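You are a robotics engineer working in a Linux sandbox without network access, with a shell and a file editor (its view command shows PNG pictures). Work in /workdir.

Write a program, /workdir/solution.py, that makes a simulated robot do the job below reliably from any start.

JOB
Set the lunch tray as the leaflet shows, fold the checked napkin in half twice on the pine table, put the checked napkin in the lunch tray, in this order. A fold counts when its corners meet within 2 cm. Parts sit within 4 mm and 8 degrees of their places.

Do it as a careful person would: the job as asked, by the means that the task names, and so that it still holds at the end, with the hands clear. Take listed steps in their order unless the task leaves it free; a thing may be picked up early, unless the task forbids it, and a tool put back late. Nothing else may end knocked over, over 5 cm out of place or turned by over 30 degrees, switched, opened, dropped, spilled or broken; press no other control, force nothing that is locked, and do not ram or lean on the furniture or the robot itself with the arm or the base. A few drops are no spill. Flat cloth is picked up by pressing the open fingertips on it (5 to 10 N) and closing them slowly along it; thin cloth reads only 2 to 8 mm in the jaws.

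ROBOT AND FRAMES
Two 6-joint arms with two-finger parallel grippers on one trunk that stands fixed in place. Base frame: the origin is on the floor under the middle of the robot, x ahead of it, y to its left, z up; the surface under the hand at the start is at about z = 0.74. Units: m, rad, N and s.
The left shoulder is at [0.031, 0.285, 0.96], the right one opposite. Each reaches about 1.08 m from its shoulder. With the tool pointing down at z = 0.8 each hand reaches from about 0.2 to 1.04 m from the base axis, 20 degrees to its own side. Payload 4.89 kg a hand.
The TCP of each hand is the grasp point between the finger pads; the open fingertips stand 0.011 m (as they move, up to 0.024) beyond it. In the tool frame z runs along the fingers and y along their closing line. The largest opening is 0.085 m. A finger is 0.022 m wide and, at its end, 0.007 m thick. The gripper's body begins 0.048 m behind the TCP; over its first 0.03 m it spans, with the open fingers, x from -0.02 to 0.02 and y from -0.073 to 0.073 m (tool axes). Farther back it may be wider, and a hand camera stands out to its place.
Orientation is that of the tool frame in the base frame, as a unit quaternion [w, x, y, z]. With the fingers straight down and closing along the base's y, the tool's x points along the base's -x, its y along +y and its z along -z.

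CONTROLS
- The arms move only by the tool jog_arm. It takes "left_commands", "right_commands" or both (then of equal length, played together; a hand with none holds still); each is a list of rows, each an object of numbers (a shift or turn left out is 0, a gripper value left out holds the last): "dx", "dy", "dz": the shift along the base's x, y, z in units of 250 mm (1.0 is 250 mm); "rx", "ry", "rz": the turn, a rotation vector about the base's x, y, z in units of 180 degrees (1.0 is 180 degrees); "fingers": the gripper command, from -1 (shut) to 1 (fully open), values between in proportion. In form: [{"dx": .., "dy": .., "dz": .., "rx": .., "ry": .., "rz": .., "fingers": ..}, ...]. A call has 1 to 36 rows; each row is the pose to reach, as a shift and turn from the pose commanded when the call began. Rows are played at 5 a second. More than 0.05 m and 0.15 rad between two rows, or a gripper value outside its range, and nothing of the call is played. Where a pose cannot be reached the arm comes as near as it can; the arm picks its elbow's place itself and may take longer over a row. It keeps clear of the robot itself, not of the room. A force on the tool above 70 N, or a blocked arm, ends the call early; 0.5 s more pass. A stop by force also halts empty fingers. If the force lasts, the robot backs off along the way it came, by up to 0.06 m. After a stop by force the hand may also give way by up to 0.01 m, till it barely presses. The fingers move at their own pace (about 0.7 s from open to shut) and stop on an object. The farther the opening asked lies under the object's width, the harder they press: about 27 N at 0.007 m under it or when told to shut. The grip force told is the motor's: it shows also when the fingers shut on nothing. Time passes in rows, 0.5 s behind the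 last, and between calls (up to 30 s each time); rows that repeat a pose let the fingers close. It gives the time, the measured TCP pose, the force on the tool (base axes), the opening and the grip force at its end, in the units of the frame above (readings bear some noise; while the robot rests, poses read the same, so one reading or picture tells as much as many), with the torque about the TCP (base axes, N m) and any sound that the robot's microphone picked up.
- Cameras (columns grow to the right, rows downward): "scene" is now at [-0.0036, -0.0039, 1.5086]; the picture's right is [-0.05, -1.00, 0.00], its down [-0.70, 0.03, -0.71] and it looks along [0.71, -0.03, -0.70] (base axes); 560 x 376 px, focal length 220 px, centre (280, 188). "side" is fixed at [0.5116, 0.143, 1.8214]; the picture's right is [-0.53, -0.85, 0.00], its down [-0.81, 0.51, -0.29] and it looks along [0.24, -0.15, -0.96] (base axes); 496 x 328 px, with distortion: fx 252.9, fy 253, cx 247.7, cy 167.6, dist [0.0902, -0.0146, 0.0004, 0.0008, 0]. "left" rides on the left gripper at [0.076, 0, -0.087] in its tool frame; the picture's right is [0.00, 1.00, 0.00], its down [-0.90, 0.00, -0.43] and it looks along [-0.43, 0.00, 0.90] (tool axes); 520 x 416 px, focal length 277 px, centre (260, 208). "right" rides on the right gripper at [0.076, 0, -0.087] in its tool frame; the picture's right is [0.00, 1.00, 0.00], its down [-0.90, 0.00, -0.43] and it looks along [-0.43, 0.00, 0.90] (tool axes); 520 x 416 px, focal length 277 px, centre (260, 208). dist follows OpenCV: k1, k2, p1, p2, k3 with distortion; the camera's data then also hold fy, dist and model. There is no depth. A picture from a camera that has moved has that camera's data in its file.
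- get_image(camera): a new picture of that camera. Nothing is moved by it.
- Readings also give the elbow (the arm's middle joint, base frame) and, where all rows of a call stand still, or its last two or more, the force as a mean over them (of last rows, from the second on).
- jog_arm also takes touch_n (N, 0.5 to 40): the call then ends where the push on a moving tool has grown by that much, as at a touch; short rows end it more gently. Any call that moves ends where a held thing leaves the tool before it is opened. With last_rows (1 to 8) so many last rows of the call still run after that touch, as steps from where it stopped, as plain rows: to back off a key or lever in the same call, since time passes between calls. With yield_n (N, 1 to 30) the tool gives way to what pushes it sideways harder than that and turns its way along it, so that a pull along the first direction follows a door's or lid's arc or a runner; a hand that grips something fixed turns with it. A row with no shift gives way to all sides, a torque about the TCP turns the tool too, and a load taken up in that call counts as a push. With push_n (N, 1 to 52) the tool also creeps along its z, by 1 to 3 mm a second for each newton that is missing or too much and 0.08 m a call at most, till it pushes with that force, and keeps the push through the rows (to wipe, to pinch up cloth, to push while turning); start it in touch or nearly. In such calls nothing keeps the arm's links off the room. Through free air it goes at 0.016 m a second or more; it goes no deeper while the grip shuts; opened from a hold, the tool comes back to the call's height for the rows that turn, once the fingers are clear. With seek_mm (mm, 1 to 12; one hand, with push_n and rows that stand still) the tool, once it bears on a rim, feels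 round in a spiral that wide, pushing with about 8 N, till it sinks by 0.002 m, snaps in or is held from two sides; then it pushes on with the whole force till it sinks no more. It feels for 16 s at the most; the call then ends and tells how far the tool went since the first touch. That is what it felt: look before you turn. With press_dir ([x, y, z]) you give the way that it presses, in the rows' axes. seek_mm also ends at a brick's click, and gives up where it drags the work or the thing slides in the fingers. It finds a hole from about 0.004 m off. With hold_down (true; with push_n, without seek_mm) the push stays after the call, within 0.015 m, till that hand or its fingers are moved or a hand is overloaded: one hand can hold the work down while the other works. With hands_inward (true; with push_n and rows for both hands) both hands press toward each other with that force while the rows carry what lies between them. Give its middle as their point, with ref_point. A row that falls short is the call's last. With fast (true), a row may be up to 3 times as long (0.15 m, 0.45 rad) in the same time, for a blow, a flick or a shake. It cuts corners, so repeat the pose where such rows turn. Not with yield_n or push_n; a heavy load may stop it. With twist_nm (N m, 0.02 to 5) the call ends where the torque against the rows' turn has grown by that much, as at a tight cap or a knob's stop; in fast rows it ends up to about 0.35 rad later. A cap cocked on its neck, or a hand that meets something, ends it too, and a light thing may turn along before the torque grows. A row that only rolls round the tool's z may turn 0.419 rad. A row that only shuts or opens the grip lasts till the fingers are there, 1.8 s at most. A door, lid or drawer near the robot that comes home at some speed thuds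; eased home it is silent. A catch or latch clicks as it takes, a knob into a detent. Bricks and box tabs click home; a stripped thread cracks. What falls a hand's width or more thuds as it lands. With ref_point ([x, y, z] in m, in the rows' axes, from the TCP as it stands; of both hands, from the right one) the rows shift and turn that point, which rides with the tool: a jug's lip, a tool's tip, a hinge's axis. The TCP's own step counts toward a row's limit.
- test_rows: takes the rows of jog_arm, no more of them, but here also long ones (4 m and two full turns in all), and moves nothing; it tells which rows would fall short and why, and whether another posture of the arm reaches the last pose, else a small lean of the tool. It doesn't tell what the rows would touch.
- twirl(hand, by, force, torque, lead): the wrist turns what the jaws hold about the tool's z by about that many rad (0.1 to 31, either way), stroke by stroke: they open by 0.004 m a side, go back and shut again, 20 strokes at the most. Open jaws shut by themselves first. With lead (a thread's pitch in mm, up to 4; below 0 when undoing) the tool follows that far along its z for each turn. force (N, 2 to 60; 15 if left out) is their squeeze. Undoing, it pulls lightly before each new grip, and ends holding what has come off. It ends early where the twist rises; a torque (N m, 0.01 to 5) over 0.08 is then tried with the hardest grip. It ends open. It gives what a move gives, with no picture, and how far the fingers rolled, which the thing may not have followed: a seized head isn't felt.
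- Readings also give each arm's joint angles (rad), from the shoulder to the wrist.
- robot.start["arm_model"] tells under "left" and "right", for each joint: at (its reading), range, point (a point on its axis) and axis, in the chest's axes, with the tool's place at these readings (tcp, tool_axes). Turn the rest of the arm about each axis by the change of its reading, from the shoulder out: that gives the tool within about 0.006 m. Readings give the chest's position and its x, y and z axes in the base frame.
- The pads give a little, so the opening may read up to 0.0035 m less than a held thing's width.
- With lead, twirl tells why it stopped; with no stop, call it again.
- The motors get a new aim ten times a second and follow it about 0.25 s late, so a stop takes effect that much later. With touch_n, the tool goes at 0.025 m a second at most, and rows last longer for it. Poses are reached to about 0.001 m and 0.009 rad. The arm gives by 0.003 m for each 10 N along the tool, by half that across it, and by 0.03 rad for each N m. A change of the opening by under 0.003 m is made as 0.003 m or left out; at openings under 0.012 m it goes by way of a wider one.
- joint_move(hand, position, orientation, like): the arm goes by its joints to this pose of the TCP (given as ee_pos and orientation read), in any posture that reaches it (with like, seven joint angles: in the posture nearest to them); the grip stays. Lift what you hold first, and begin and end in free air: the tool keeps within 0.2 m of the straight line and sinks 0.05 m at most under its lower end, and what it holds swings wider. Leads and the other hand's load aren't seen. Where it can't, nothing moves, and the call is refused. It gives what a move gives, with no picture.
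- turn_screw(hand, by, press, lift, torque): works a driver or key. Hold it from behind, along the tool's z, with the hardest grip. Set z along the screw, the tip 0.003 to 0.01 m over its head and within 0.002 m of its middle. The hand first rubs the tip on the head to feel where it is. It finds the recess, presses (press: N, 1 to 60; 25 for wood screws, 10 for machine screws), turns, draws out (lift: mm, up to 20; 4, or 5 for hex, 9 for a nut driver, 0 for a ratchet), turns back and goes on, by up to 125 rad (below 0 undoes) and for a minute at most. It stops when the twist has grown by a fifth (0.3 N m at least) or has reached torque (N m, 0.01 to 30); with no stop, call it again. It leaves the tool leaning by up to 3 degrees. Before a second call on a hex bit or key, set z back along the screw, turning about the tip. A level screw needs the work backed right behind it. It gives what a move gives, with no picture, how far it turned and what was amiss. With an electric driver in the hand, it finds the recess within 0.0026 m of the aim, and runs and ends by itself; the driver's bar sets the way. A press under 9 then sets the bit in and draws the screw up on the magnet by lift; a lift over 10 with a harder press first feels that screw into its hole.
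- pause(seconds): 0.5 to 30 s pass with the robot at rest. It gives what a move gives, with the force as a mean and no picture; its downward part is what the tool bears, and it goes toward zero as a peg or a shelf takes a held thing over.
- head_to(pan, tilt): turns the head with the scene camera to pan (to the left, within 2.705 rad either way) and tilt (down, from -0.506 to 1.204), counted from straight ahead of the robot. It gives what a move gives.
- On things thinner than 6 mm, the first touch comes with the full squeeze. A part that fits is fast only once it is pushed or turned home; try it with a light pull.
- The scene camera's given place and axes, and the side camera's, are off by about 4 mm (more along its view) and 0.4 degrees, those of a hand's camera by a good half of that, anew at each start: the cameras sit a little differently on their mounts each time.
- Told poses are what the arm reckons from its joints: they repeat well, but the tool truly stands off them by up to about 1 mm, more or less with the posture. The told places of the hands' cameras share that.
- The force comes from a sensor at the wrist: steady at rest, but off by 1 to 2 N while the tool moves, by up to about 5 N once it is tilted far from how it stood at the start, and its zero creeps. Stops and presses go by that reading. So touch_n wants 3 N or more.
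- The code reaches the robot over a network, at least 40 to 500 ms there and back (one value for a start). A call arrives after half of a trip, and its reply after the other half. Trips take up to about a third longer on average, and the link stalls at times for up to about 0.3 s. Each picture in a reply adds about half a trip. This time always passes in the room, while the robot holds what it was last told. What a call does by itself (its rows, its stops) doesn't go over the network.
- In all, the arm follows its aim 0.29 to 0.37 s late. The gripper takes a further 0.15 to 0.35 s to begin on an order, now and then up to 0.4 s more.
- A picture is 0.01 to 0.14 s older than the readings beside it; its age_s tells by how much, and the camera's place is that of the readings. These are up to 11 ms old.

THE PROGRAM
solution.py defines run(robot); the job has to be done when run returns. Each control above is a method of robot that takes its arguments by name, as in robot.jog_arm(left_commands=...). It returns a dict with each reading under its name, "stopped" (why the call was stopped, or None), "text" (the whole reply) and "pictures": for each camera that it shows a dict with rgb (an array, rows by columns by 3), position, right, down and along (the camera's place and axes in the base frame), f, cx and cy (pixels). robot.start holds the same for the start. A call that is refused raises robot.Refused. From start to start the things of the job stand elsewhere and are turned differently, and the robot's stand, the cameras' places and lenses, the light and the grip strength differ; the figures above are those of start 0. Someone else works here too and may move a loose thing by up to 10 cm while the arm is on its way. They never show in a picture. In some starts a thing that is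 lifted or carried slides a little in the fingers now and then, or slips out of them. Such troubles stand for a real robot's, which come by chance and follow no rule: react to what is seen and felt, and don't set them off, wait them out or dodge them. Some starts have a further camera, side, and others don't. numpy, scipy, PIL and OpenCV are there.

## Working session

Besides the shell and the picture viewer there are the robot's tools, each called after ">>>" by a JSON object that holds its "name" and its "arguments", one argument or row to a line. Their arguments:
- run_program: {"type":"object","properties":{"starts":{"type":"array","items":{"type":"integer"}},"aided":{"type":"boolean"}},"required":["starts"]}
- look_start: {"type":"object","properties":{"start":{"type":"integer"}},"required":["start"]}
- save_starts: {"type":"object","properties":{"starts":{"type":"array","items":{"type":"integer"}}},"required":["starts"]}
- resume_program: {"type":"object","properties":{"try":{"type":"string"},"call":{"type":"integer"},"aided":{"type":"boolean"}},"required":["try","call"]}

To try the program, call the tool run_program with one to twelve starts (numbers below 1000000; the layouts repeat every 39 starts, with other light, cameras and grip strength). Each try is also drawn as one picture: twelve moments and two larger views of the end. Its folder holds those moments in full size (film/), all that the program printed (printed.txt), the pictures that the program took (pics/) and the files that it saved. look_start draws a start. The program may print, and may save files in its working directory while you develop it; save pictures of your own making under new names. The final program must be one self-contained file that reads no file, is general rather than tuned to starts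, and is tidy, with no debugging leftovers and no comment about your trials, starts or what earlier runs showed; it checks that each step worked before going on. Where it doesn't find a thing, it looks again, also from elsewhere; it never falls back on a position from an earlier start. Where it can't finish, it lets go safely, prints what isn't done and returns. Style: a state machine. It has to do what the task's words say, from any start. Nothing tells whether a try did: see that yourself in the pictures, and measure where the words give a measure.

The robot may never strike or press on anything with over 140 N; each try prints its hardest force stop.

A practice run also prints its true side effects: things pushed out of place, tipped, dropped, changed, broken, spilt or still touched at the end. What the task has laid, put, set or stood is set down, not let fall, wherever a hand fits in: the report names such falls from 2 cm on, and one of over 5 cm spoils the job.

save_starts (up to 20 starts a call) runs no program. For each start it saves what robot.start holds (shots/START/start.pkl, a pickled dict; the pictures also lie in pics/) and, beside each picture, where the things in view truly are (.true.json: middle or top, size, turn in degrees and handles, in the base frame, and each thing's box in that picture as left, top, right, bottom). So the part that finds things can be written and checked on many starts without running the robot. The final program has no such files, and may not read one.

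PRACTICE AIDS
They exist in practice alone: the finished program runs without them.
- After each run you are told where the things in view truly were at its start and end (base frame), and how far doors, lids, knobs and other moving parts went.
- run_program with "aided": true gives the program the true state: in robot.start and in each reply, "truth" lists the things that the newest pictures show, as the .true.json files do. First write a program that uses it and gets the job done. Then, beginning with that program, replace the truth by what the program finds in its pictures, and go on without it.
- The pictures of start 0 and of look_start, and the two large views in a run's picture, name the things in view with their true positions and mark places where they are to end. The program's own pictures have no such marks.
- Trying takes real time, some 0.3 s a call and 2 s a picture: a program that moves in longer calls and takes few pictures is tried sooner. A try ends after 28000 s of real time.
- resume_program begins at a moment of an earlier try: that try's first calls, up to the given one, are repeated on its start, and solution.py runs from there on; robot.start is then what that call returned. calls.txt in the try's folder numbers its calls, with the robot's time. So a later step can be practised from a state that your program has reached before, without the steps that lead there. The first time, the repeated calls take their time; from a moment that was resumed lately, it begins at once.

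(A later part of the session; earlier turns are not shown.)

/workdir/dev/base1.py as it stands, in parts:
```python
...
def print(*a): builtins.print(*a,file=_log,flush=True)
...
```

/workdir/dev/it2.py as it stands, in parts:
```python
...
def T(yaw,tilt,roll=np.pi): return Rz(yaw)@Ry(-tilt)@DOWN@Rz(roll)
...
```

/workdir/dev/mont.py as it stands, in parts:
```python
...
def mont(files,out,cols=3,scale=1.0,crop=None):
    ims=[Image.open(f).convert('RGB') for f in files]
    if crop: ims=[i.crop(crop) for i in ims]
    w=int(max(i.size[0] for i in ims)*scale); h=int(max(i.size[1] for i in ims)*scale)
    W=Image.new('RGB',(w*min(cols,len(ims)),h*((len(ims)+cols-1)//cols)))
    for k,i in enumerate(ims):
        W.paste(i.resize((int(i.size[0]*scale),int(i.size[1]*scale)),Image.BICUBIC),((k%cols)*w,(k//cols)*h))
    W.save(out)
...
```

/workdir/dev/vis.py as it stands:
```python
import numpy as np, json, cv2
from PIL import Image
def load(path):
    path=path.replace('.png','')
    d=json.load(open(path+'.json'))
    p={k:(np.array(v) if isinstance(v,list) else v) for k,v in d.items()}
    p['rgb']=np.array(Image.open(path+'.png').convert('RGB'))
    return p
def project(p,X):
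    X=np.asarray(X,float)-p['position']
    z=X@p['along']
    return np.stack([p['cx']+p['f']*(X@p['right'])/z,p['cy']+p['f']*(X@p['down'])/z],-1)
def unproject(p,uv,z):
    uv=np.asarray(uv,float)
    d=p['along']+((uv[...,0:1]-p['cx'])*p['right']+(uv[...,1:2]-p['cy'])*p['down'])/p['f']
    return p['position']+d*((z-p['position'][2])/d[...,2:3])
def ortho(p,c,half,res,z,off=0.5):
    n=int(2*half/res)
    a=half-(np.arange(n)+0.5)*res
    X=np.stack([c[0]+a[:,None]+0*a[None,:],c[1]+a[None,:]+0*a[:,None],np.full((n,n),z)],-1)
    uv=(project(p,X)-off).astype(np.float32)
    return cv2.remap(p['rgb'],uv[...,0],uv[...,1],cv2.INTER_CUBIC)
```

>>> {"name": "run_program", "arguments": {
  "starts": [1003,1005,1007,1010,1013,1017,1020,1022,1025,1028,1031,1038],
  "aided": true
}}

```text
start 1003: the program ran to its end; ended at 47 s after 34 calls; force stops 0; side effects: none; picture: runs/021_start1003/film.png
truly, at the start (base frame, m): olive jar middle [0.684, -0.154, 0.766], turned -79.0 degrees; tiramisu jar middle [0.688, -0.057, 0.771], turned -24.0 degrees; small glass middle [0.744, -0.418, 0.777], turned -143.0 degrees; lemonade bottle middle [0.981, -0.385, 0.809], turned 44.0 degrees; salt cellar middle [0.817, -0.462, 0.768], turned 100.0 degrees; pepper pot middle [0.714, -0.249, 0.768], turned 13.0 degrees; checked napkin middle [0.851, 0.169, 0.74], its own corners [[0.67, 0.32, 0.741], [0.699, -0.001, 0.741], [1.021, 0.022, 0.741], [0.992, 0.344, 0.741]], 100% lying open; pine table top [0.992, 0.03, 0.74], turned -90.0 degrees; lunch tray top [0.863, -0.173, 0.746], turned -90.0 degrees
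truly, at the end (base frame, m): olive jar middle [0.684, -0.154, 0.766], turned -79.0 degrees; tiramisu jar middle [0.688, -0.057, 0.771], turned -24.0 degrees; small glass middle [0.744, -0.418, 0.777], turned -143.0 degrees; lemonade bottle middle [0.981, -0.385, 0.809], turned 44.0 degrees; salt cellar middle [0.817, -0.462, 0.768], turned 100.0 degrees; pepper pot middle [0.714, -0.249, 0.768], turned 13.0 degrees; checked napkin middle [0.851, 0.169, 0.74], its own corners [[0.67, 0.32, 0.741], [0.699, -0.001, 0.741], [1.021, 0.022, 0.741], [0.992, 0.344, 0.741]], 100% lying open; pine table top [0.992, 0.03, 0.74], turned -90.0 degrees; lunch tray top [0.863, -0.173, 0.746], turned -90.0 degrees; lunch tray middle [0.894, -0.195, 0.754], turned -90.0 degrees

start 1005: the program ran to its end; ended at 47 s after 34 calls; force stops 0; side effects: none; picture: runs/021_start1005/film.png
truly, at the start (base frame, m): olive jar middle [0.607, -0.153, 0.766], turned -106.0 degrees; tiramisu jar middle [0.584, -0.238, 0.771], turned 163.0 degrees; small glass middle [0.678, -0.473, 0.777], turned -105.0 degrees; lemonade bottle middle [0.818, -0.486, 0.809], turned 110.0 degrees; salt cellar middle [0.626, -0.371, 0.768], turned 4.0 degrees; pepper pot middle [0.908, -0.375, 0.768], turned 63.0 degrees; checked napkin middle [0.769, 0.175, 0.74], its own corners [[0.546, 0.252, 0.741], [0.688, -0.038, 0.741], [0.981, 0.099, 0.741], [0.838, 0.389, 0.741]], 100% lying open; pine table top [0.892, 0.03, 0.74], turned -90.0 degrees; lunch tray top [0.763, -0.173, 0.746], turned -90.0 degrees; lunch tray middle [0.794, -0.195, 0.754], turned -90.0 degrees
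truly, at the end (base frame, m): olive jar middle [0.607, -0.153, 0.766], turned -106.0 degrees; tiramisu jar middle [0.584, -0.238, 0.771], turned 163.0 degrees; small glass middle [0.678, -0.473, 0.777], turned -105.0 degrees; lemonade bottle middle [0.818, -0.486, 0.809], turned 110.0 degrees; salt cellar middle [0.626, -0.371, 0.768], turned 4.0 degrees; pepper pot middle [0.908, -0.375, 0.768], turned 63.0 degrees; checked napkin middle [0.769, 0.175, 0.74], its own corners [[0.546, 0.252, 0.741], [0.688, -0.038, 0.741], [0.981, 0.099, 0.741], [0.838, 0.389, 0.741]], 100% lying open; pine table top [0.892, 0.03, 0.74], turned -90.0 degrees; lunch tray top [0.763, -0.173, 0.746], turned -90.0 degrees; lunch tray middle [0.794, -0.195, 0.754], turned -90.0 degrees; leaflet middle [1.115, -0.055, 0.873], turned -94.0 degrees

start 1007: the program ran to its end; ended at 46 s after 34 calls; force stops 0; side effects: none; picture: runs/021_start1007/film.png
truly, at the start (base frame, m): olive jar middle [0.532, -0.152, 0.766], turned 35.0 degrees; tiramisu jar middle [0.56, -0.057, 0.771], turned -86.0 degrees; small glass middle [0.542, -0.422, 0.777], turned -6.0 degrees; lemonade bottle middle [0.66, -0.378, 0.809], turned -22.0 degrees; salt cellar middle [0.841, -0.395, 0.768], turned -144.0 degrees; pepper pot middle [0.571, -0.243, 0.768], turned 174.0 degrees; checked napkin middle [0.711, 0.188, 0.74], its own corners [[0.609, 0.401, 0.741], [0.504, 0.096, 0.741], [0.807, -0.016, 0.741], [0.912, 0.29, 0.741]], 100% lying open; pine table top [0.842, 0.03, 0.74], turned -90.0 degrees; lunch tray top [0.713, -0.173, 0.746], turned -90.0 degrees; lunch tray middle [0.744, -0.195, 0.754], turned -90.0 degrees
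truly, at the end (base frame, m): olive jar middle [0.532, -0.152, 0.766], turned 35.0 degrees; tiramisu jar middle [0.56, -0.057, 0.771], turned -86.0 degrees; small glass middle [0.542, -0.422, 0.777], turned -6.0 degrees; lemonade bottle middle [0.66, -0.378, 0.809], turned -22.0 degrees; salt cellar middle [0.841, -0.395, 0.768], turned -144.0 degrees; pepper pot middle [0.571, -0.243, 0.768], turned 174.0 degrees; checked napkin middle [0.711, 0.188, 0.74], its own corners [[0.609, 0.401, 0.741], [0.504, 0.096, 0.741], [0.807, -0.016, 0.741], [0.912, 0.29, 0.741]], 100% lying open; pine table top [0.842, 0.03, 0.74], turned -90.0 degrees; lunch tray top [0.713, -0.173, 0.746], turned -90.0 degrees; lunch tray middle [0.744, -0.195, 0.754], turned -90.0 degrees

start 1010: the program ran to its end; ended at 48 s after 34 calls; force stops 0; side effects: none; picture: runs/021_start1010/film.png
truly, at the start (base frame, m): olive jar middle [0.655, -0.33, 0.766], turned -163.0 degrees; tiramisu jar middle [0.624, -0.239, 0.771], turned -17.0 degrees; small glass middle [0.65, -0.418, 0.777], turned 71.0 degrees; lemonade bottle middle [0.936, -0.411, 0.809], turned 0.0 degrees; salt cellar middle [0.746, -0.423, 0.768], turned -155.0 degrees; pepper pot middle [0.816, -0.396, 0.768], turned -75.0 degrees; checked napkin middle [0.826, 0.21, 0.74], its own corners [[0.718, 0.421, 0.741], [0.621, 0.112, 0.741], [0.927, 0.009, 0.741], [1.024, 0.317, 0.741]], 100% lying open; pine table top [0.942, 0.03, 0.74], turned -90.0 degrees; lunch tray top [0.813, -0.173, 0.746], turned -90.0 degrees; lunch tray middle [0.844, -0.195, 0.754], turned -90.0 degrees
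truly, at the end (base frame, m): olive jar middle [0.655, -0.33, 0.766], turned -163.0 degrees; tiramisu jar middle [0.624, -0.239, 0.771], turned -17.0 degrees; small glass middle [0.65, -0.418, 0.777], turned 71.0 degrees; lemonade bottle middle [0.936, -0.411, 0.809], turned 0.0 degrees; salt cellar middle [0.746, -0.423, 0.768], turned -155.0 degrees; pepper pot middle [0.816, -0.396, 0.768], turned -75.0 degrees; checked napkin middle [0.826, 0.21, 0.74], its own corners [[0.718, 0.421, 0.741], [0.621, 0.112, 0.741], [0.927, 0.009, 0.741], [1.024, 0.317, 0.741]], 100% lying open; pine table top [0.942, 0.03, 0.74], turned -90.0 degrees; lunch tray top [0.813, -0.173, 0.746], turned -90.0 degrees; lunch tray middle [0.844, -0.195, 0.754], turned -90.0 degrees

start 1013: the program ran to its end; ended at 42 s after 34 calls; force stops 0; side effects: none; picture: runs/021_start1013/film.png
truly, at the start (base frame, m): olive jar middle [0.531, -0.045, 0.766], turned 7.0 degrees; tiramisu jar middle [0.559, 0.077, 0.771], turned 177.0 degrees; small glass middle [0.57, -0.246, 0.777], turned -81.0 degrees; lemonade bottle middle [0.57, -0.33, 0.809], turned 121.0 degrees; salt cellar middle [0.686, -0.229, 0.768], turned -56.0 degrees; pepper pot middle [0.525, -0.126, 0.768], turned 15.0 degrees; checked napkin middle [0.69, 0.309, 0.74], its own corners [[0.517, 0.469, 0.741], [0.53, 0.147, 0.741], [0.853, 0.154, 0.741], [0.839, 0.477, 0.741]], 100% lying open; pine table top [0.842, 0.18, 0.74], turned -90.0 degrees; lunch tray top [0.713, -0.023, 0.746], turned -90.0 degrees; lunch tray middle [0.744, -0.045, 0.754], turned -90.0 degrees
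truly, at the end (base frame, m): olive jar middle [0.531, -0.045, 0.766], turned 7.0 degrees; tiramisu jar middle [0.559, 0.077, 0.771], turned 177.0 degrees; small glass middle [0.57, -0.246, 0.777], turned -81.0 degrees; lemonade bottle middle [0.57, -0.33, 0.809], turned 121.0 degrees; salt cellar middle [0.686, -0.229, 0.768], turned -56.0 degrees; pepper pot middle [0.525, -0.126, 0.768], turned 15.0 degrees; checked napkin middle [0.69, 0.309, 0.74], its own corners [[0.517, 0.469, 0.741], [0.53, 0.147, 0.741], [0.853, 0.154, 0.741], [0.839, 0.477, 0.741]], 100% lying open; pine table top [0.842, 0.18, 0.74], turned -90.0 degrees; lunch tray top [0.713, -0.023, 0.746], turned -90.0 degrees; lunch tray middle [0.744, -0.045, 0.754], turned -90.0 degrees

start 1017: the program ran to its end; ended at 47 s after 34 calls; force stops 0; side effects: none; picture: runs/021_start1017/film.png
truly, at the start (base frame, m): olive jar middle [0.659, -0.157, 0.766], turned -105.0 degrees; tiramisu jar middle [0.636, -0.045, 0.771], turned -65.0 degrees; small glass middle [0.753, -0.34, 0.777], turned 170.0 degrees; lemonade bottle middle [0.62, -0.357, 0.809], turned 137.0 degrees; salt cellar middle [0.91, -0.352, 0.768], turned -32.0 degrees; pepper pot middle [0.616, 0.129, 0.768], turned 23.0 degrees; checked napkin middle [0.856, 0.212, 0.74], its own corners [[0.673, 0.36, 0.741], [0.707, 0.04, 0.741], [1.029, 0.068, 0.741], [0.994, 0.389, 0.741]], 100% lying open; pine table top [0.942, 0.08, 0.74], turned -90.0 degrees; lunch tray top [0.813, -0.123, 0.746], turned -90.0 degrees; lunch tray middle [0.844, -0.145, 0.754], turned -90.0 degrees
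truly, at the end (base frame, m): olive jar middle [0.659, -0.157, 0.766], turned -105.0 degrees; tiramisu jar middle [0.636, -0.045, 0.771], turned -65.0 degrees; small glass middle [0.753, -0.34, 0.777], turned 170.0 degrees; lemonade bottle middle [0.62, -0.357, 0.809], turned 137.0 degrees; salt cellar middle [0.91, -0.352, 0.768], turned -32.0 degrees; pepper pot middle [0.616, 0.129, 0.768], turned 23.0 degrees; checked napkin middle [0.856, 0.212, 0.74], its own corners [[0.673, 0.36, 0.741], [0.707, 0.04, 0.741], [1.029, 0.068, 0.741], [0.994, 0.389, 0.741]], 100% lying open; pine table top [0.942, 0.08, 0.74], turned -90.0 degrees; lunch tray top [0.813, -0.123, 0.746], turned -90.0 degrees; lunch tray middle [0.844, -0.145, 0.754], turned -90.0 degrees

start 1020: the program ran to its end; ended at 49 s after 34 calls; force stops 0; side effects: none; picture: runs/021_start1020/film.png
truly, at the start (base frame, m): olive jar middle [0.689, -0.285, 0.766], turned -69.0 degrees; tiramisu jar middle [0.698, -0.13, 0.771], turned -162.0 degrees; small glass middle [0.704, -0.372, 0.777], turned -97.0 degrees; lemonade bottle middle [1.003, -0.46, 0.809], turned 180.0 degrees; salt cellar middle [0.878, -0.46, 0.768], turned 176.0 degrees; pepper pot middle [0.69, -0.465, 0.768], turned -78.0 degrees; checked napkin middle [0.842, 0.131, 0.74], its own corners [[0.653, 0.272, 0.741], [0.701, -0.047, 0.741], [1.021, -0.005, 0.741], [0.972, 0.315, 0.741]], 100% lying open; pine table top [0.992, -0.02, 0.74], turned -90.0 degrees; lunch tray top [0.863, -0.223, 0.746], turned -90.0 degrees; lunch tray middle [0.894, -0.245, 0.754], turned -90.0 degrees
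truly, at the end (base frame, m): olive jar middle [0.689, -0.285, 0.766], turned -69.0 degrees; tiramisu jar middle [0.698, -0.13, 0.771], turned -162.0 degrees; small glass middle [0.704, -0.372, 0.777], turned -97.0 degrees; lemonade bottle middle [1.003, -0.46, 0.809], turned 180.0 degrees; salt cellar middle [0.878, -0.46, 0.768], turned 176.0 degrees; pepper pot middle [0.69, -0.465, 0.768], turned -78.0 degrees; checked napkin middle [0.842, 0.131, 0.74], its own corners [[0.653, 0.272, 0.741], [0.701, -0.047, 0.741], [1.021, -0.005, 0.741], [0.972, 0.315, 0.741]], 100% lying open; pine table top [0.992, -0.02, 0.74], turned -90.0 degrees; lunch tray top [0.863, -0.223, 0.746], turned -90.0 degrees; lunch tray middle [0.894, -0.245, 0.754], turned -90.0 degrees

start 1022: the program ran to its end; ended at 55 s after 34 calls; force stops 0; side effects: none; picture: runs/021_start1022/film.png
truly, at the start (base frame, m): olive jar middle [0.846, -0.286, 0.766], turned 148.0 degrees; tiramisu jar middle [0.658, 0.0, 0.771], turned -97.0 degrees; small glass middle [0.692, -0.254, 0.777], turned 95.0 degrees; lemonade bottle middle [0.729, -0.342, 0.809], turned -99.0 degrees; salt cellar middle [0.943, -0.252, 0.768], turned -84.0 degrees; pepper pot middle [0.605, -0.19, 0.768], turned 132.0 degrees; checked napkin middle [0.782, 0.301, 0.74], its own corners [[0.617, 0.468, 0.741], [0.616, 0.145, 0.741], [0.939, 0.139, 0.741], [0.939, 0.462, 0.741]], 100% lying open; pine table top [0.942, 0.18, 0.74], turned -90.0 degrees; lunch tray top [0.813, -0.023, 0.746], turned -90.0 degrees; lunch tray middle [0.844, -0.045, 0.754], turned -90.0 degrees
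truly, at the end (base frame, m): olive jar middle [0.846, -0.286, 0.766], turned 148.0 degrees; tiramisu jar middle [0.658, 0.0, 0.771], turned -97.0 degrees; small glass middle [0.692, -0.254, 0.777], turned 95.0 degrees; lemonade bottle middle [0.729, -0.342, 0.809], turned -99.0 degrees; salt cellar middle [0.943, -0.252, 0.768], turned -84.0 degrees; pepper pot middle [0.605, -0.19, 0.768], turned 132.0 degrees; checked napkin middle [0.782, 0.301, 0.74], its own corners [[0.617, 0.468, 0.741], [0.616, 0.145, 0.741], [0.939, 0.139, 0.741], [0.939, 0.462, 0.741]], 100% lying open; pine table top [0.942, 0.18, 0.74], turned -90.0 degrees; lunch tray top [0.813, -0.023, 0.746], turned -90.0 degrees; lunch tray middle [0.844, -0.045, 0.754], turned -90.0 degrees

start 1025: the program ran to its end; ended at 44 s after 34 calls; force stops 0; side effects: none; picture: runs/021_start1025/film.png
truly, at the start (base frame, m): olive jar middle [0.631, -0.333, 0.766], turned -105.0 degrees; tiramisu jar middle [0.596, -0.091, 0.771], turned -83.0 degrees; small glass middle [0.777, -0.394, 0.777], turned 115.0 degrees; lemonade bottle middle [0.899, -0.452, 0.809], turned 117.0 degrees; salt cellar middle [0.9, -0.365, 0.768], turned 26.0 degrees; pepper pot middle [0.604, -0.178, 0.768], turned 105.0 degrees; checked napkin middle [0.773, 0.235, 0.74], its own corners [[0.584, 0.376, 0.741], [0.632, 0.057, 0.741], [0.952, 0.099, 0.741], [0.903, 0.419, 0.741]], 100% lying open; pine table top [0.892, 0.08, 0.74], turned -90.0 degrees; lunch tray top [0.763, -0.123, 0.746], turned -90.0 degrees; red connector middle [0.577, -0.934, 0.748], turned -3.0 degrees; leaflet middle [1.116, 0.166, 0.873], turned -88.0 degrees; blue connector middle [0.623, -0.934, 0.748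], turned -3.0 degrees
truly, at the end (base frame, m): olive jar middle [0.631, -0.333, 0.766], turned -105.0 degrees; tiramisu jar middle [0.596, -0.091, 0.771], turned -83.0 degrees; small glass middle [0.777, -0.394, 0.777], turned 115.0 degrees; lemonade bottle middle [0.899, -0.452, 0.809], turned 117.0 degrees; salt cellar middle [0.9, -0.365, 0.768], turned 26.0 degrees; pepper pot middle [0.604, -0.178, 0.768], turned 105.0 degrees; checked napkin middle [0.773, 0.235, 0.74], its own corners [[0.584, 0.376, 0.741], [0.632, 0.057, 0.741], [0.952, 0.099, 0.741], [0.903, 0.419, 0.741]], 100% lying open; pine table top [0.892, 0.08, 0.74], turned -90.0 degrees; lunch tray top [0.763, -0.123, 0.746], turned -90.0 degrees; lunch tray middle [0.794, -0.145, 0.754], turned -90.0 degrees

start 1028: the program ran to its end; ended at 61 s after 34 calls; force stops 0; side effects: none; picture: runs/021_start1028/film.png
truly, at the start (base frame, m): olive jar middle [0.643, -0.15, 0.766], turned -24.0 degrees; tiramisu jar middle [0.734, -0.526, 0.771], turned -43.0 degrees; small glass middle [0.682, -0.435, 0.777], turned 12.0 degrees; lemonade bottle middle [0.861, -0.543, 0.809], turned 162.0 degrees; salt cellar middle [0.969, -0.422, 0.768], turned 113.0 degrees; pepper pot middle [0.9, -0.42, 0.768], turned 61.0 degrees; checked napkin middle [0.784, 0.124, 0.74], its own corners [[0.59, 0.259, 0.741], [0.648, -0.059, 0.741], [0.967, -0.007, 0.741], [0.909, 0.311, 0.741]], 100% lying open; pine table top [0.942, -0.02, 0.74], turned -90.0 degrees; lunch tray top [0.813, -0.223, 0.746], turned -90.0 degrees; lunch tray middle [0.844, -0.245, 0.754], turned -90.0 degrees
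truly, at the end (base frame, m): olive jar middle [0.643, -0.15, 0.766], turned -24.0 degrees; tiramisu jar middle [0.734, -0.526, 0.771], turned -43.0 degrees; small glass middle [0.682, -0.435, 0.777], turned 12.0 degrees; lemonade bottle middle [0.861, -0.543, 0.809], turned 162.0 degrees; salt cellar middle [0.969, -0.422, 0.768], turned 113.0 degrees; pepper pot middle [0.9, -0.42, 0.768], turned 61.0 degrees; checked napkin middle [0.784, 0.124, 0.74], its own corners [[0.59, 0.259, 0.741], [0.648, -0.059, 0.741], [0.967, -0.007, 0.741], [0.909, 0.311, 0.741]], 100% lying open; pine table top [0.942, -0.02, 0.74], turned -90.0 degrees; lunch tray top [0.813, -0.223, 0.746], turned -90.0 degrees; lunch tray middle [0.844, -0.245, 0.754], turned -90.0 degrees

start 1031: the program ran to its end; ended at 49 s after 32 calls; force stops 0; side effects: none; picture: runs/021_start1031/film.png
truly, at the start (base frame, m): olive jar middle [0.569, -0.483, 0.766], turned -28.0 degrees; tiramisu jar middle [0.547, -0.122, 0.771], turned -64.0 degrees; small glass middle [0.558, -0.406, 0.777], turned -90.0 degrees; lemonade bottle middle [0.823, -0.48, 0.809], turned 50.0 degrees; salt cellar middle [0.523, -0.271, 0.768], turned -81.0 degrees; pepper pot middle [0.655, -0.425, 0.768], turned 120.0 degrees; checked napkin middle [0.742, 0.098, 0.74], its own corners [[0.543, 0.225, 0.741], [0.615, -0.09, 0.741], [0.931, -0.024, 0.741], [0.858, 0.291, 0.741]], 100% lying open; pine table top [0.842, -0.02, 0.74], turned -90.0 degrees; lunch tray top [0.713, -0.223, 0.746], turned -90.0 degrees; lunch tray middle [0.744, -0.245, 0.754], turned -90.0 degrees
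truly, at the end (base frame, m): olive jar middle [0.526, -0.51, 0.766], turned -27.0 degrees; tiramisu jar middle [0.547, -0.122, 0.771], turned -64.0 degrees; small glass middle [0.558, -0.406, 0.777], turned -90.0 degrees; lemonade bottle middle [0.823, -0.48, 0.809], turned 50.0 degrees; salt cellar middle [0.523, -0.271, 0.768], turned -81.0 degrees; pepper pot middle [0.655, -0.425, 0.768], turned 120.0 degrees; checked napkin middle [0.742, 0.098, 0.74], its own corners [[0.543, 0.225, 0.741], [0.615, -0.09, 0.741], [0.931, -0.024, 0.741], [0.858, 0.291, 0.741]], 100% lying open; pine table top [0.842, -0.02, 0.74], turned -90.0 degrees; lunch tray top [0.713, -0.223, 0.746], turned -90.0 degrees; lunch tray middle [0.744, -0.245, 0.754], turned -90.0 degrees

start 1038: the program ran to its end; ended at 56 s after 34 calls; force stops 0; side effects: none; picture: runs/021_start1038/film.png
truly, at the start (base frame, m): olive jar middle [0.539, -0.182, 0.766], turned 23.0 degrees; tiramisu jar middle [0.544, -0.001, 0.771], turned -44.0 degrees; small glass middle [0.655, -0.274, 0.777], turned -80.0 degrees; lemonade bottle middle [0.764, -0.302, 0.809], turned -69.0 degrees; salt cellar middle [0.544, -0.077, 0.768], turned 98.0 degrees; pepper pot middle [0.544, -0.273, 0.768], turned 139.0 degrees; checked napkin middle [0.725, 0.272, 0.74], its own corners [[0.548, 0.429, 0.741], [0.569, 0.107, 0.741], [0.892, 0.121, 0.741], [0.871, 0.444, 0.741]], 100% lying open; pine table top [0.842, 0.13, 0.74], turned -90.0 degrees; lunch tray top [0.713, -0.073, 0.746], turned -90.0 degrees; lunch tray middle [0.744, -0.095, 0.754], turned -90.0 degrees
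truly, at the end (base frame, m): olive jar middle [0.539, -0.182, 0.766], turned 23.0 degrees; tiramisu jar middle [0.544, -0.001, 0.771], turned -44.0 degrees; small glass middle [0.655, -0.274, 0.777], turned -80.0 degrees; lemonade bottle middle [0.764, -0.302, 0.809], turned -69.0 degrees; salt cellar middle [0.544, -0.077, 0.768], turned 98.0 degrees; pepper pot middle [0.544, -0.273, 0.768], turned 139.0 degrees; checked napkin middle [0.725, 0.272, 0.74], its own corners [[0.548, 0.429, 0.741], [0.569, 0.107, 0.741], [0.892, 0.121, 0.741], [0.871, 0.444, 0.741]], 100% lying open; pine table top [0.842, 0.13, 0.74], turned -90.0 degrees; lunch tray top [0.713, -0.073, 0.746], turned -90.0 degrees; lunch tray middle [0.744, -0.095, 0.754], turned -90.0 degrees
```

```bash
cd /workdir; grep -H RESULT runs/021_*/log.txt | cut -c1-200; cat > dev/data.py <<'E'
import json,glob,numpy as np
from vis import load
def shots(d):
    L=json.load(open(d+'/shots.json')); F=[f for f in sorted(glob.glob(d+'/pics/*.png')) if '/000' not in f]
    out=[]; tr={}
    for l,f in zip(L,F):
        for t in l['truth'] or []: tr[t['name']+('_top' if 'top' in t else '')]=t
        out.append(dict(l,file=f,T=dict(tr)))
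    return out
E
python3 - <<'E'
import sys,glob; sys.path.insert(0,'dev')
from data import *; from mont import mont
F=[]
for d in sorted(glob.glob('runs/021_*')): F+=[shots(d)[3]['file']]
mont(F,'tmp/a.png',4,0.9)
E
```

```text
runs/021_start1031/log.txt:RESULT moved hover olive jar [ 0.569 -0.483  0.766] [ 0.526 -0.51   0.766]
```

View /workdir/tmp/a.png

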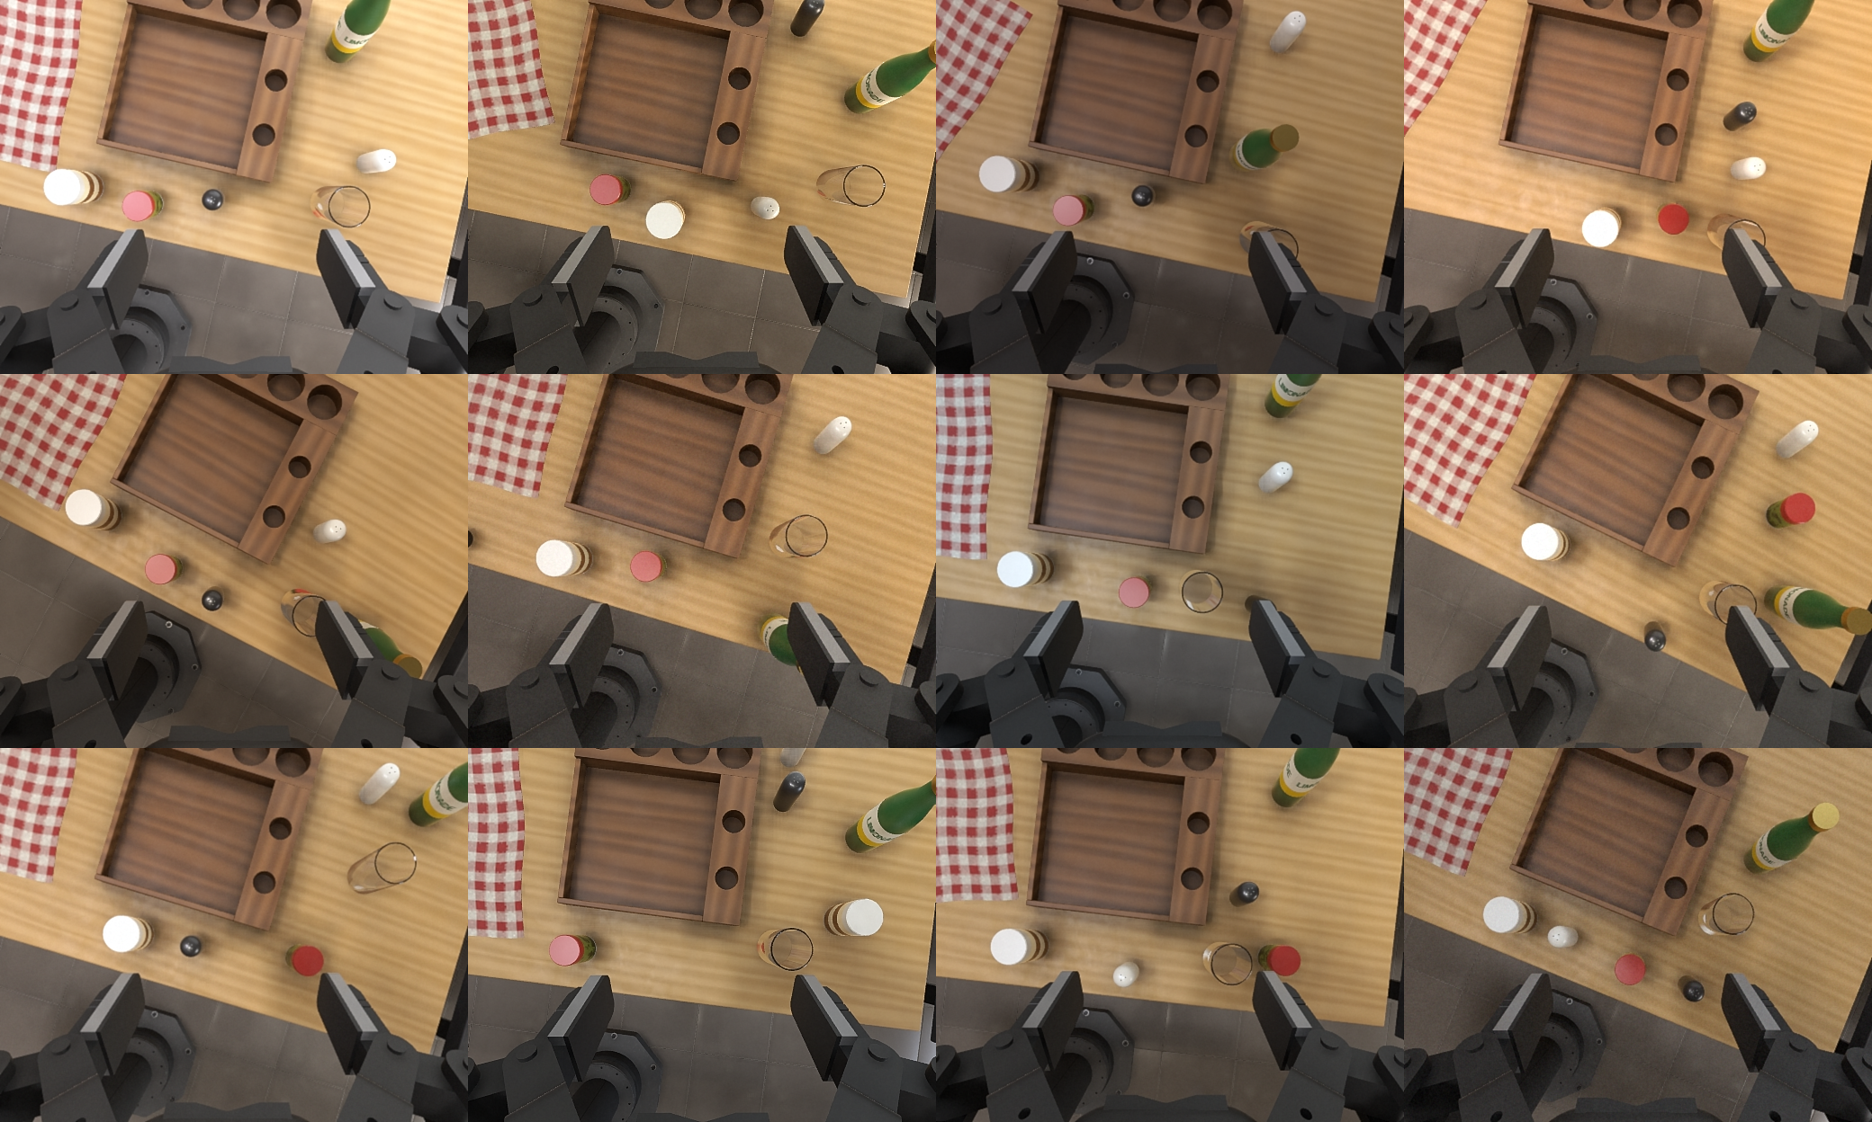

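```bash
cd /workdir; python3 - <<'E'
import sys,glob; sys.path.insert(0,'dev')
from data import *; from mont import mont; from vis import *
np.set_printoptions(precision=2,suppress=True,linewidth=200)
F=[]
D=sorted(glob.glob('runs/021_*'))
for d in (D[2],D[5],D[6],D[9]): F+=[s['file'] for s in shots(d)[:3]]
mont(F,'tmp/a.png',3,0.9)
S={}
for d in D:
    sh=shots(d); T=sh[3]['T']; tr=np.array(T['pine table_top']['top'])+[-0.098,-0.225,0]
    pine=None
    for s in sh[:4]:
        p=load(s['file']); im=cv2.blur(p['rgb'].astype(np.float32),(3,3))+4
        r,g,b=im.transpose(2,0,1); m=(g>0.68*r)&(g<0.92*r)&(b<0.75*g)&(r>70)
        if pine is None: pine=np.median(im[m],0); print(d[-4:],pine,end=' ')
        print(np.median(im[m],0)[1],end=' ')
        def add(k,X):
            u,v=project(p,X).astype(int)
            if 0<=u<520 and 0<=v<250:
                c=np.log(im[v,u]/pine); S.setdefault(k,[]).append([c[0]-c[1],c[1]-c[2],c[1]])
        for n in('olive jar','tiramisu jar','lemonade bottle','salt cellar','pepper pot'):
            c=np.array(T[n]['centre']); add(n+' top',[c[0],c[1],T[n]['foot_top_z'][1]-(0.012 if n[0] in 'sp' else 0)]); add(n+' mid',[c[0],c[1],0.76 if n[0]!='l' else 0.83])
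        for o in np.random.rand(6,2): add('tray',tr+[-0.1+0.14*o[0],-0.05+0.14*o[1],0.006]); add('block',tr+[0.075,-0.1+0.2*o[1],0.028]); add('pine',tr+[0.16+0.0*o[0],-0.3+0.1*o[1],0]); add('pine',tr+[-0.15,0.1*o[1],0]); add('floor',tr+[-0.3,0.3*o[1],0])
        add('pocket',tr+[.1057,.0323,0.028]); add('pocket',tr+[.0065,-.1047,0.028])
        for o in np.random.rand(10,2)-0.5: add('nap',np.array(T['checked napkin']['centre'])+[0.2*o[0],0.2*o[1],0])
    print()
for k,v in S.items():
    v=np.array(v); print('%-22s'%k,len(v),*np.percentile(v,[3,25,50,75,97],axis=0).T)
E
```

```text
1003 [221.67 181.11 127.78] 181.11111 167.66667 197.66667 190.88889 
1005 [175.11 139.56  89.67] 139.55556 141.22223 137.0 146.66667 
1007 [166.44 132.22  91.89] 132.22223 134.77777 140.44444 124.77778 
1010 [211.56 163.78 106.  ] 163.77777 151.22223 166.66667 167.22223 
1013 [182.22 143.67  94.56] 143.66667 130.0 139.55556 142.77777 
1017 [176.22 139.89  92.67] 139.88889 133.33333 146.44444 153.33333 
1020 [171.22 146.56 104.89] 146.55556 128.66666 146.33333 142.66667 
1022 [202.44 161.33 107.  ] 161.33333 143.88889 166.44444 151.88889 
1025 [188.33 152.22 104.78] 152.22223 154.77777 147.55556 152.0 
1028 [191.89 157.89 108.  ] 157.88889 151.33333 158.55556 147.11111 
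1031 [182.33 148.78 102.  ] 148.77777 150.77777 141.55556 145.0 
1038 [166.22 135.33  94.22] 135.33333 119.77778 137.77777 132.88889 
olive jar top          44 [0.14 0.31 0.48 0.74 0.89] [-0.41 -0.37 -0.34 -0.29 -0.25] [-1.03 -0.8  -0.43 -0.2   0.01]
olive jar mid          45 [0.11 0.29 0.47 0.78 0.88] [-0.4  -0.36 -0.34 -0.26  0.3 ] [-1.03 -0.94 -0.48 -0.23 -0.01]
tiramisu jar top       45 [-0.25 -0.2  -0.2  -0.19 -0.19] [-0.41 -0.37 -0.36 -0.35 -0.35] [0.33 0.44 0.47 0.52 0.58]
tiramisu jar mid       47 [-0.25 -0.2  -0.19 -0.14 -0.07] [-0.39 -0.37 -0.35 -0.26 -0.12] [-0.14  0.08  0.42  0.49  0.54]
salt cellar top        31 [-0.24 -0.2  -0.2  -0.19 -0.17] [-0.39 -0.36 -0.35 -0.34 -0.33] [0.14 0.36 0.43 0.47 0.53]
salt cellar mid        34 [-0.2  -0.18 -0.15 -0.13 -0.1 ] [-0.36 -0.33 -0.31 -0.29 -0.24] [-0.25  0.05  0.18  0.36  0.53]
pepper pot top         34 [-0.21 -0.19 -0.19 -0.18 -0.17] [-0.4  -0.38 -0.37 -0.36 -0.35] [-0.98 -0.65 -0.55 -0.2   0.17]
pepper pot mid         36 [-0.21 -0.18 -0.13 -0.04  0.01] [-0.42 -0.36 -0.31 -0.2  -0.09] [-1.39 -1.19 -1.04 -0.59  0.06]
pine                   394 [-0.29 -0.03 -0.02 -0.    0.02] [-0.21 -0.15 -0.09 -0.04  0.18] [-0.46 -0.25 -0.16 -0.03  0.24]
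floor                  135 [-0.18 -0.13 -0.11 -0.1  -0.07] [-0.4  -0.33 -0.3  -0.28 -0.23] [-1.16 -0.59 -0.48 -0.34  0.2 ]
tray                   262 [0.02 0.07 0.08 0.09 0.11] [-0.23 -0.15 -0.13 -0.1  -0.06] [-0.58 -0.49 -0.43 -0.36 -0.23]
nap                    113 [-0.17 -0.1  -0.02  0.15  0.52] [-0.35 -0.34 -0.33 -0.32 -0.31] [-0.66 -0.17  0.06  0.22  0.37]
pocket                 54 [0.   0.05 0.08 0.11 0.24] [-0.23 -0.17 -0.11 -0.07  0.15] [-1.89 -1.5  -1.24 -1.1  -0.95]
lemonade bottle top    12 [-0.17 -0.09 -0.07 -0.02 -0.  ] [-0.05  0.17  0.19  0.24  0.29] [-0.43 -0.36  0.08  0.27  0.34]
lemonade bottle mid    18 [-0.64 -0.59 -0.54 -0.45  0.06] [0.13 0.21 0.23 0.26 0.41] [-0.96 -0.75 -0.66 -0.64 -0.47]
block                  154 [0.05 0.07 0.08 0.09 0.11] [-0.16 -0.13 -0.11 -0.09 -0.06] [-0.72 -0.44 -0.38 -0.33 -0.26]
```

View /workdir/tmp/a.png

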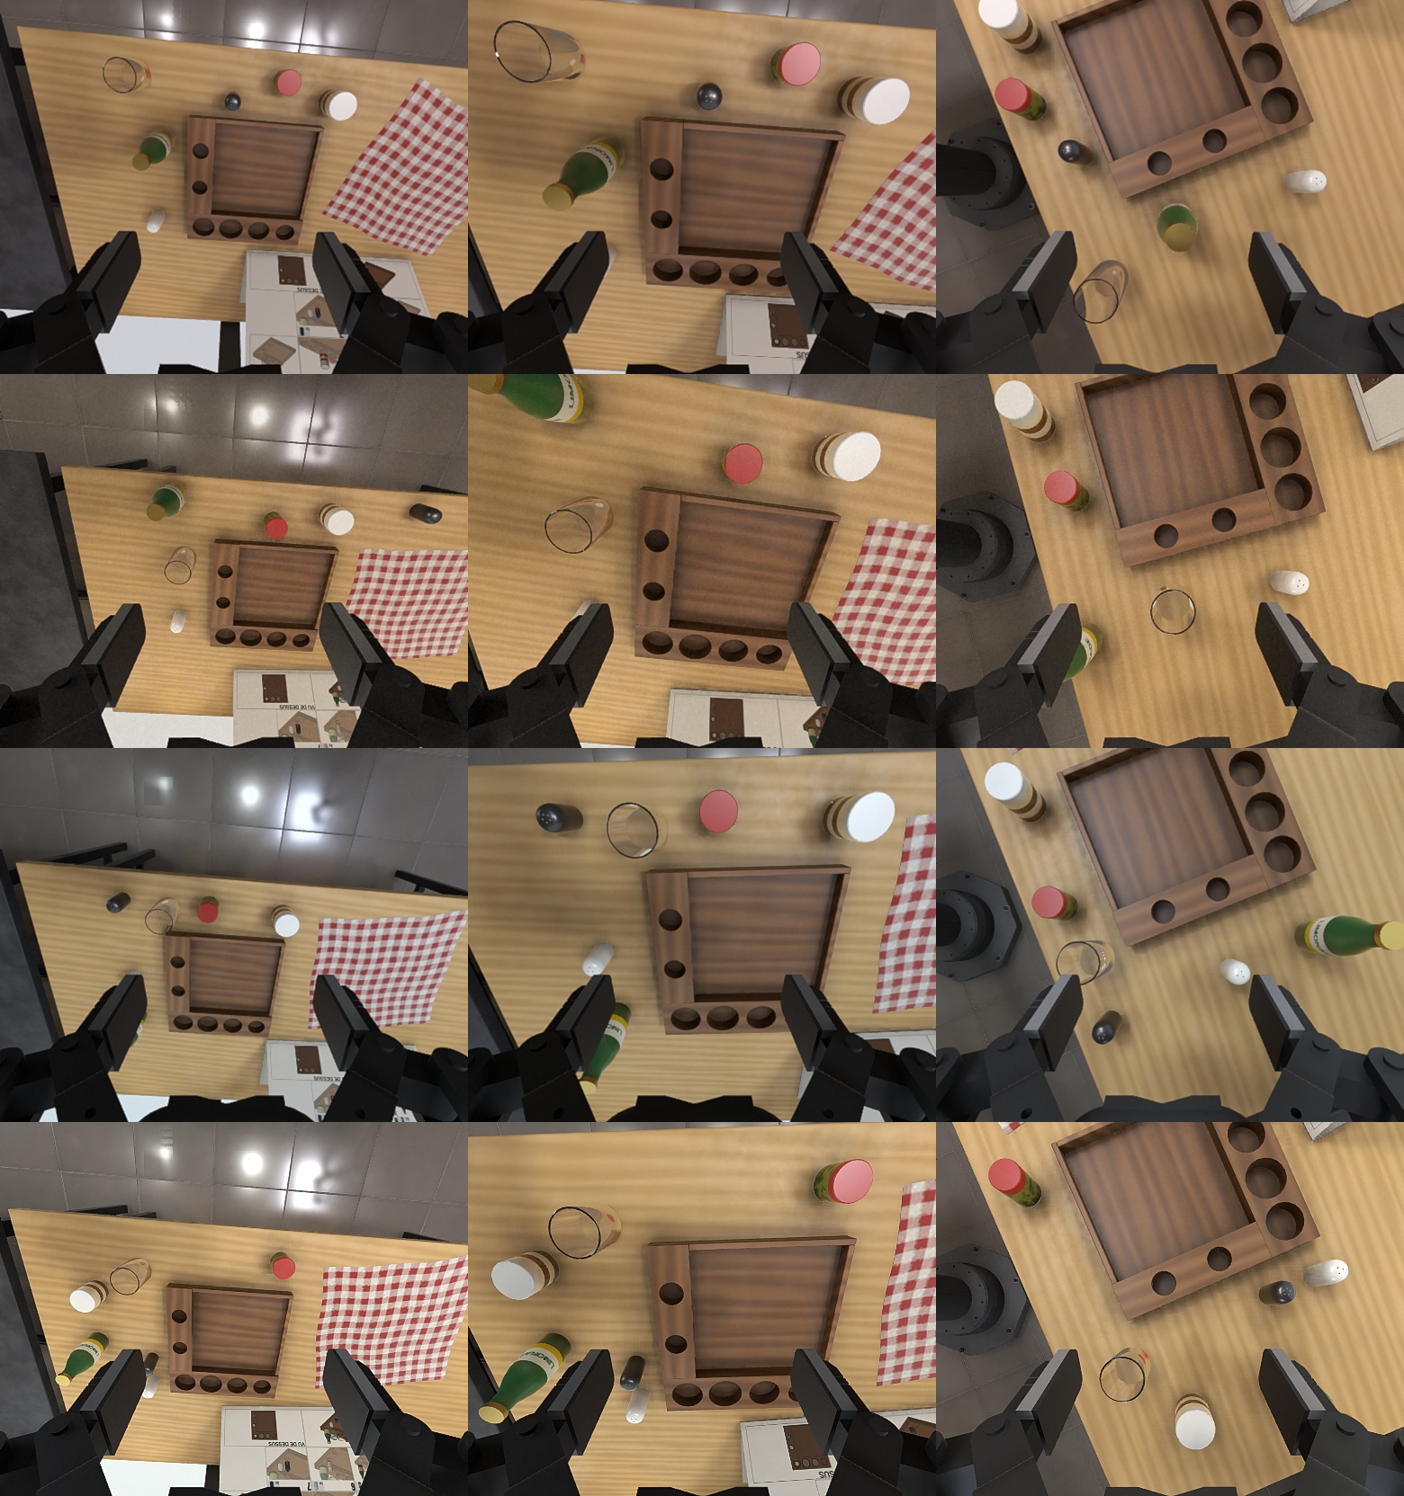

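```bash
cd /workdir; python3 - <<'E'
import sys,glob; sys.path.insert(0,'dev')
from data import *; from mont import mont; from vis import *
sh=shots('runs/020_start0'); s=sh[3]; tr=np.array(s['T']['pine table_top']['top'])+[-0.098,-0.225,0]
A=ortho(load(s['file']),tr,0.16,0.0004,0.768)
B=ortho(load(sh[4]['file']),tr,0.16,0.0004,0.768)
for im in (A,B):
    for k in range(0,800,50): im[k,:8]=255; im[:8,k]=255
Image.fromarray(np.hstack([A,B])).save('tmp/a.png')
d=shots('runs/021_start1003')
F=[]
for s in d[4:]:
    if s['tag'].startswith('at'): F.append(s['file'])
mont(F,'tmp/b.png',6,1.5,(160,170,360,390))
E
```

```text
(no output)
```

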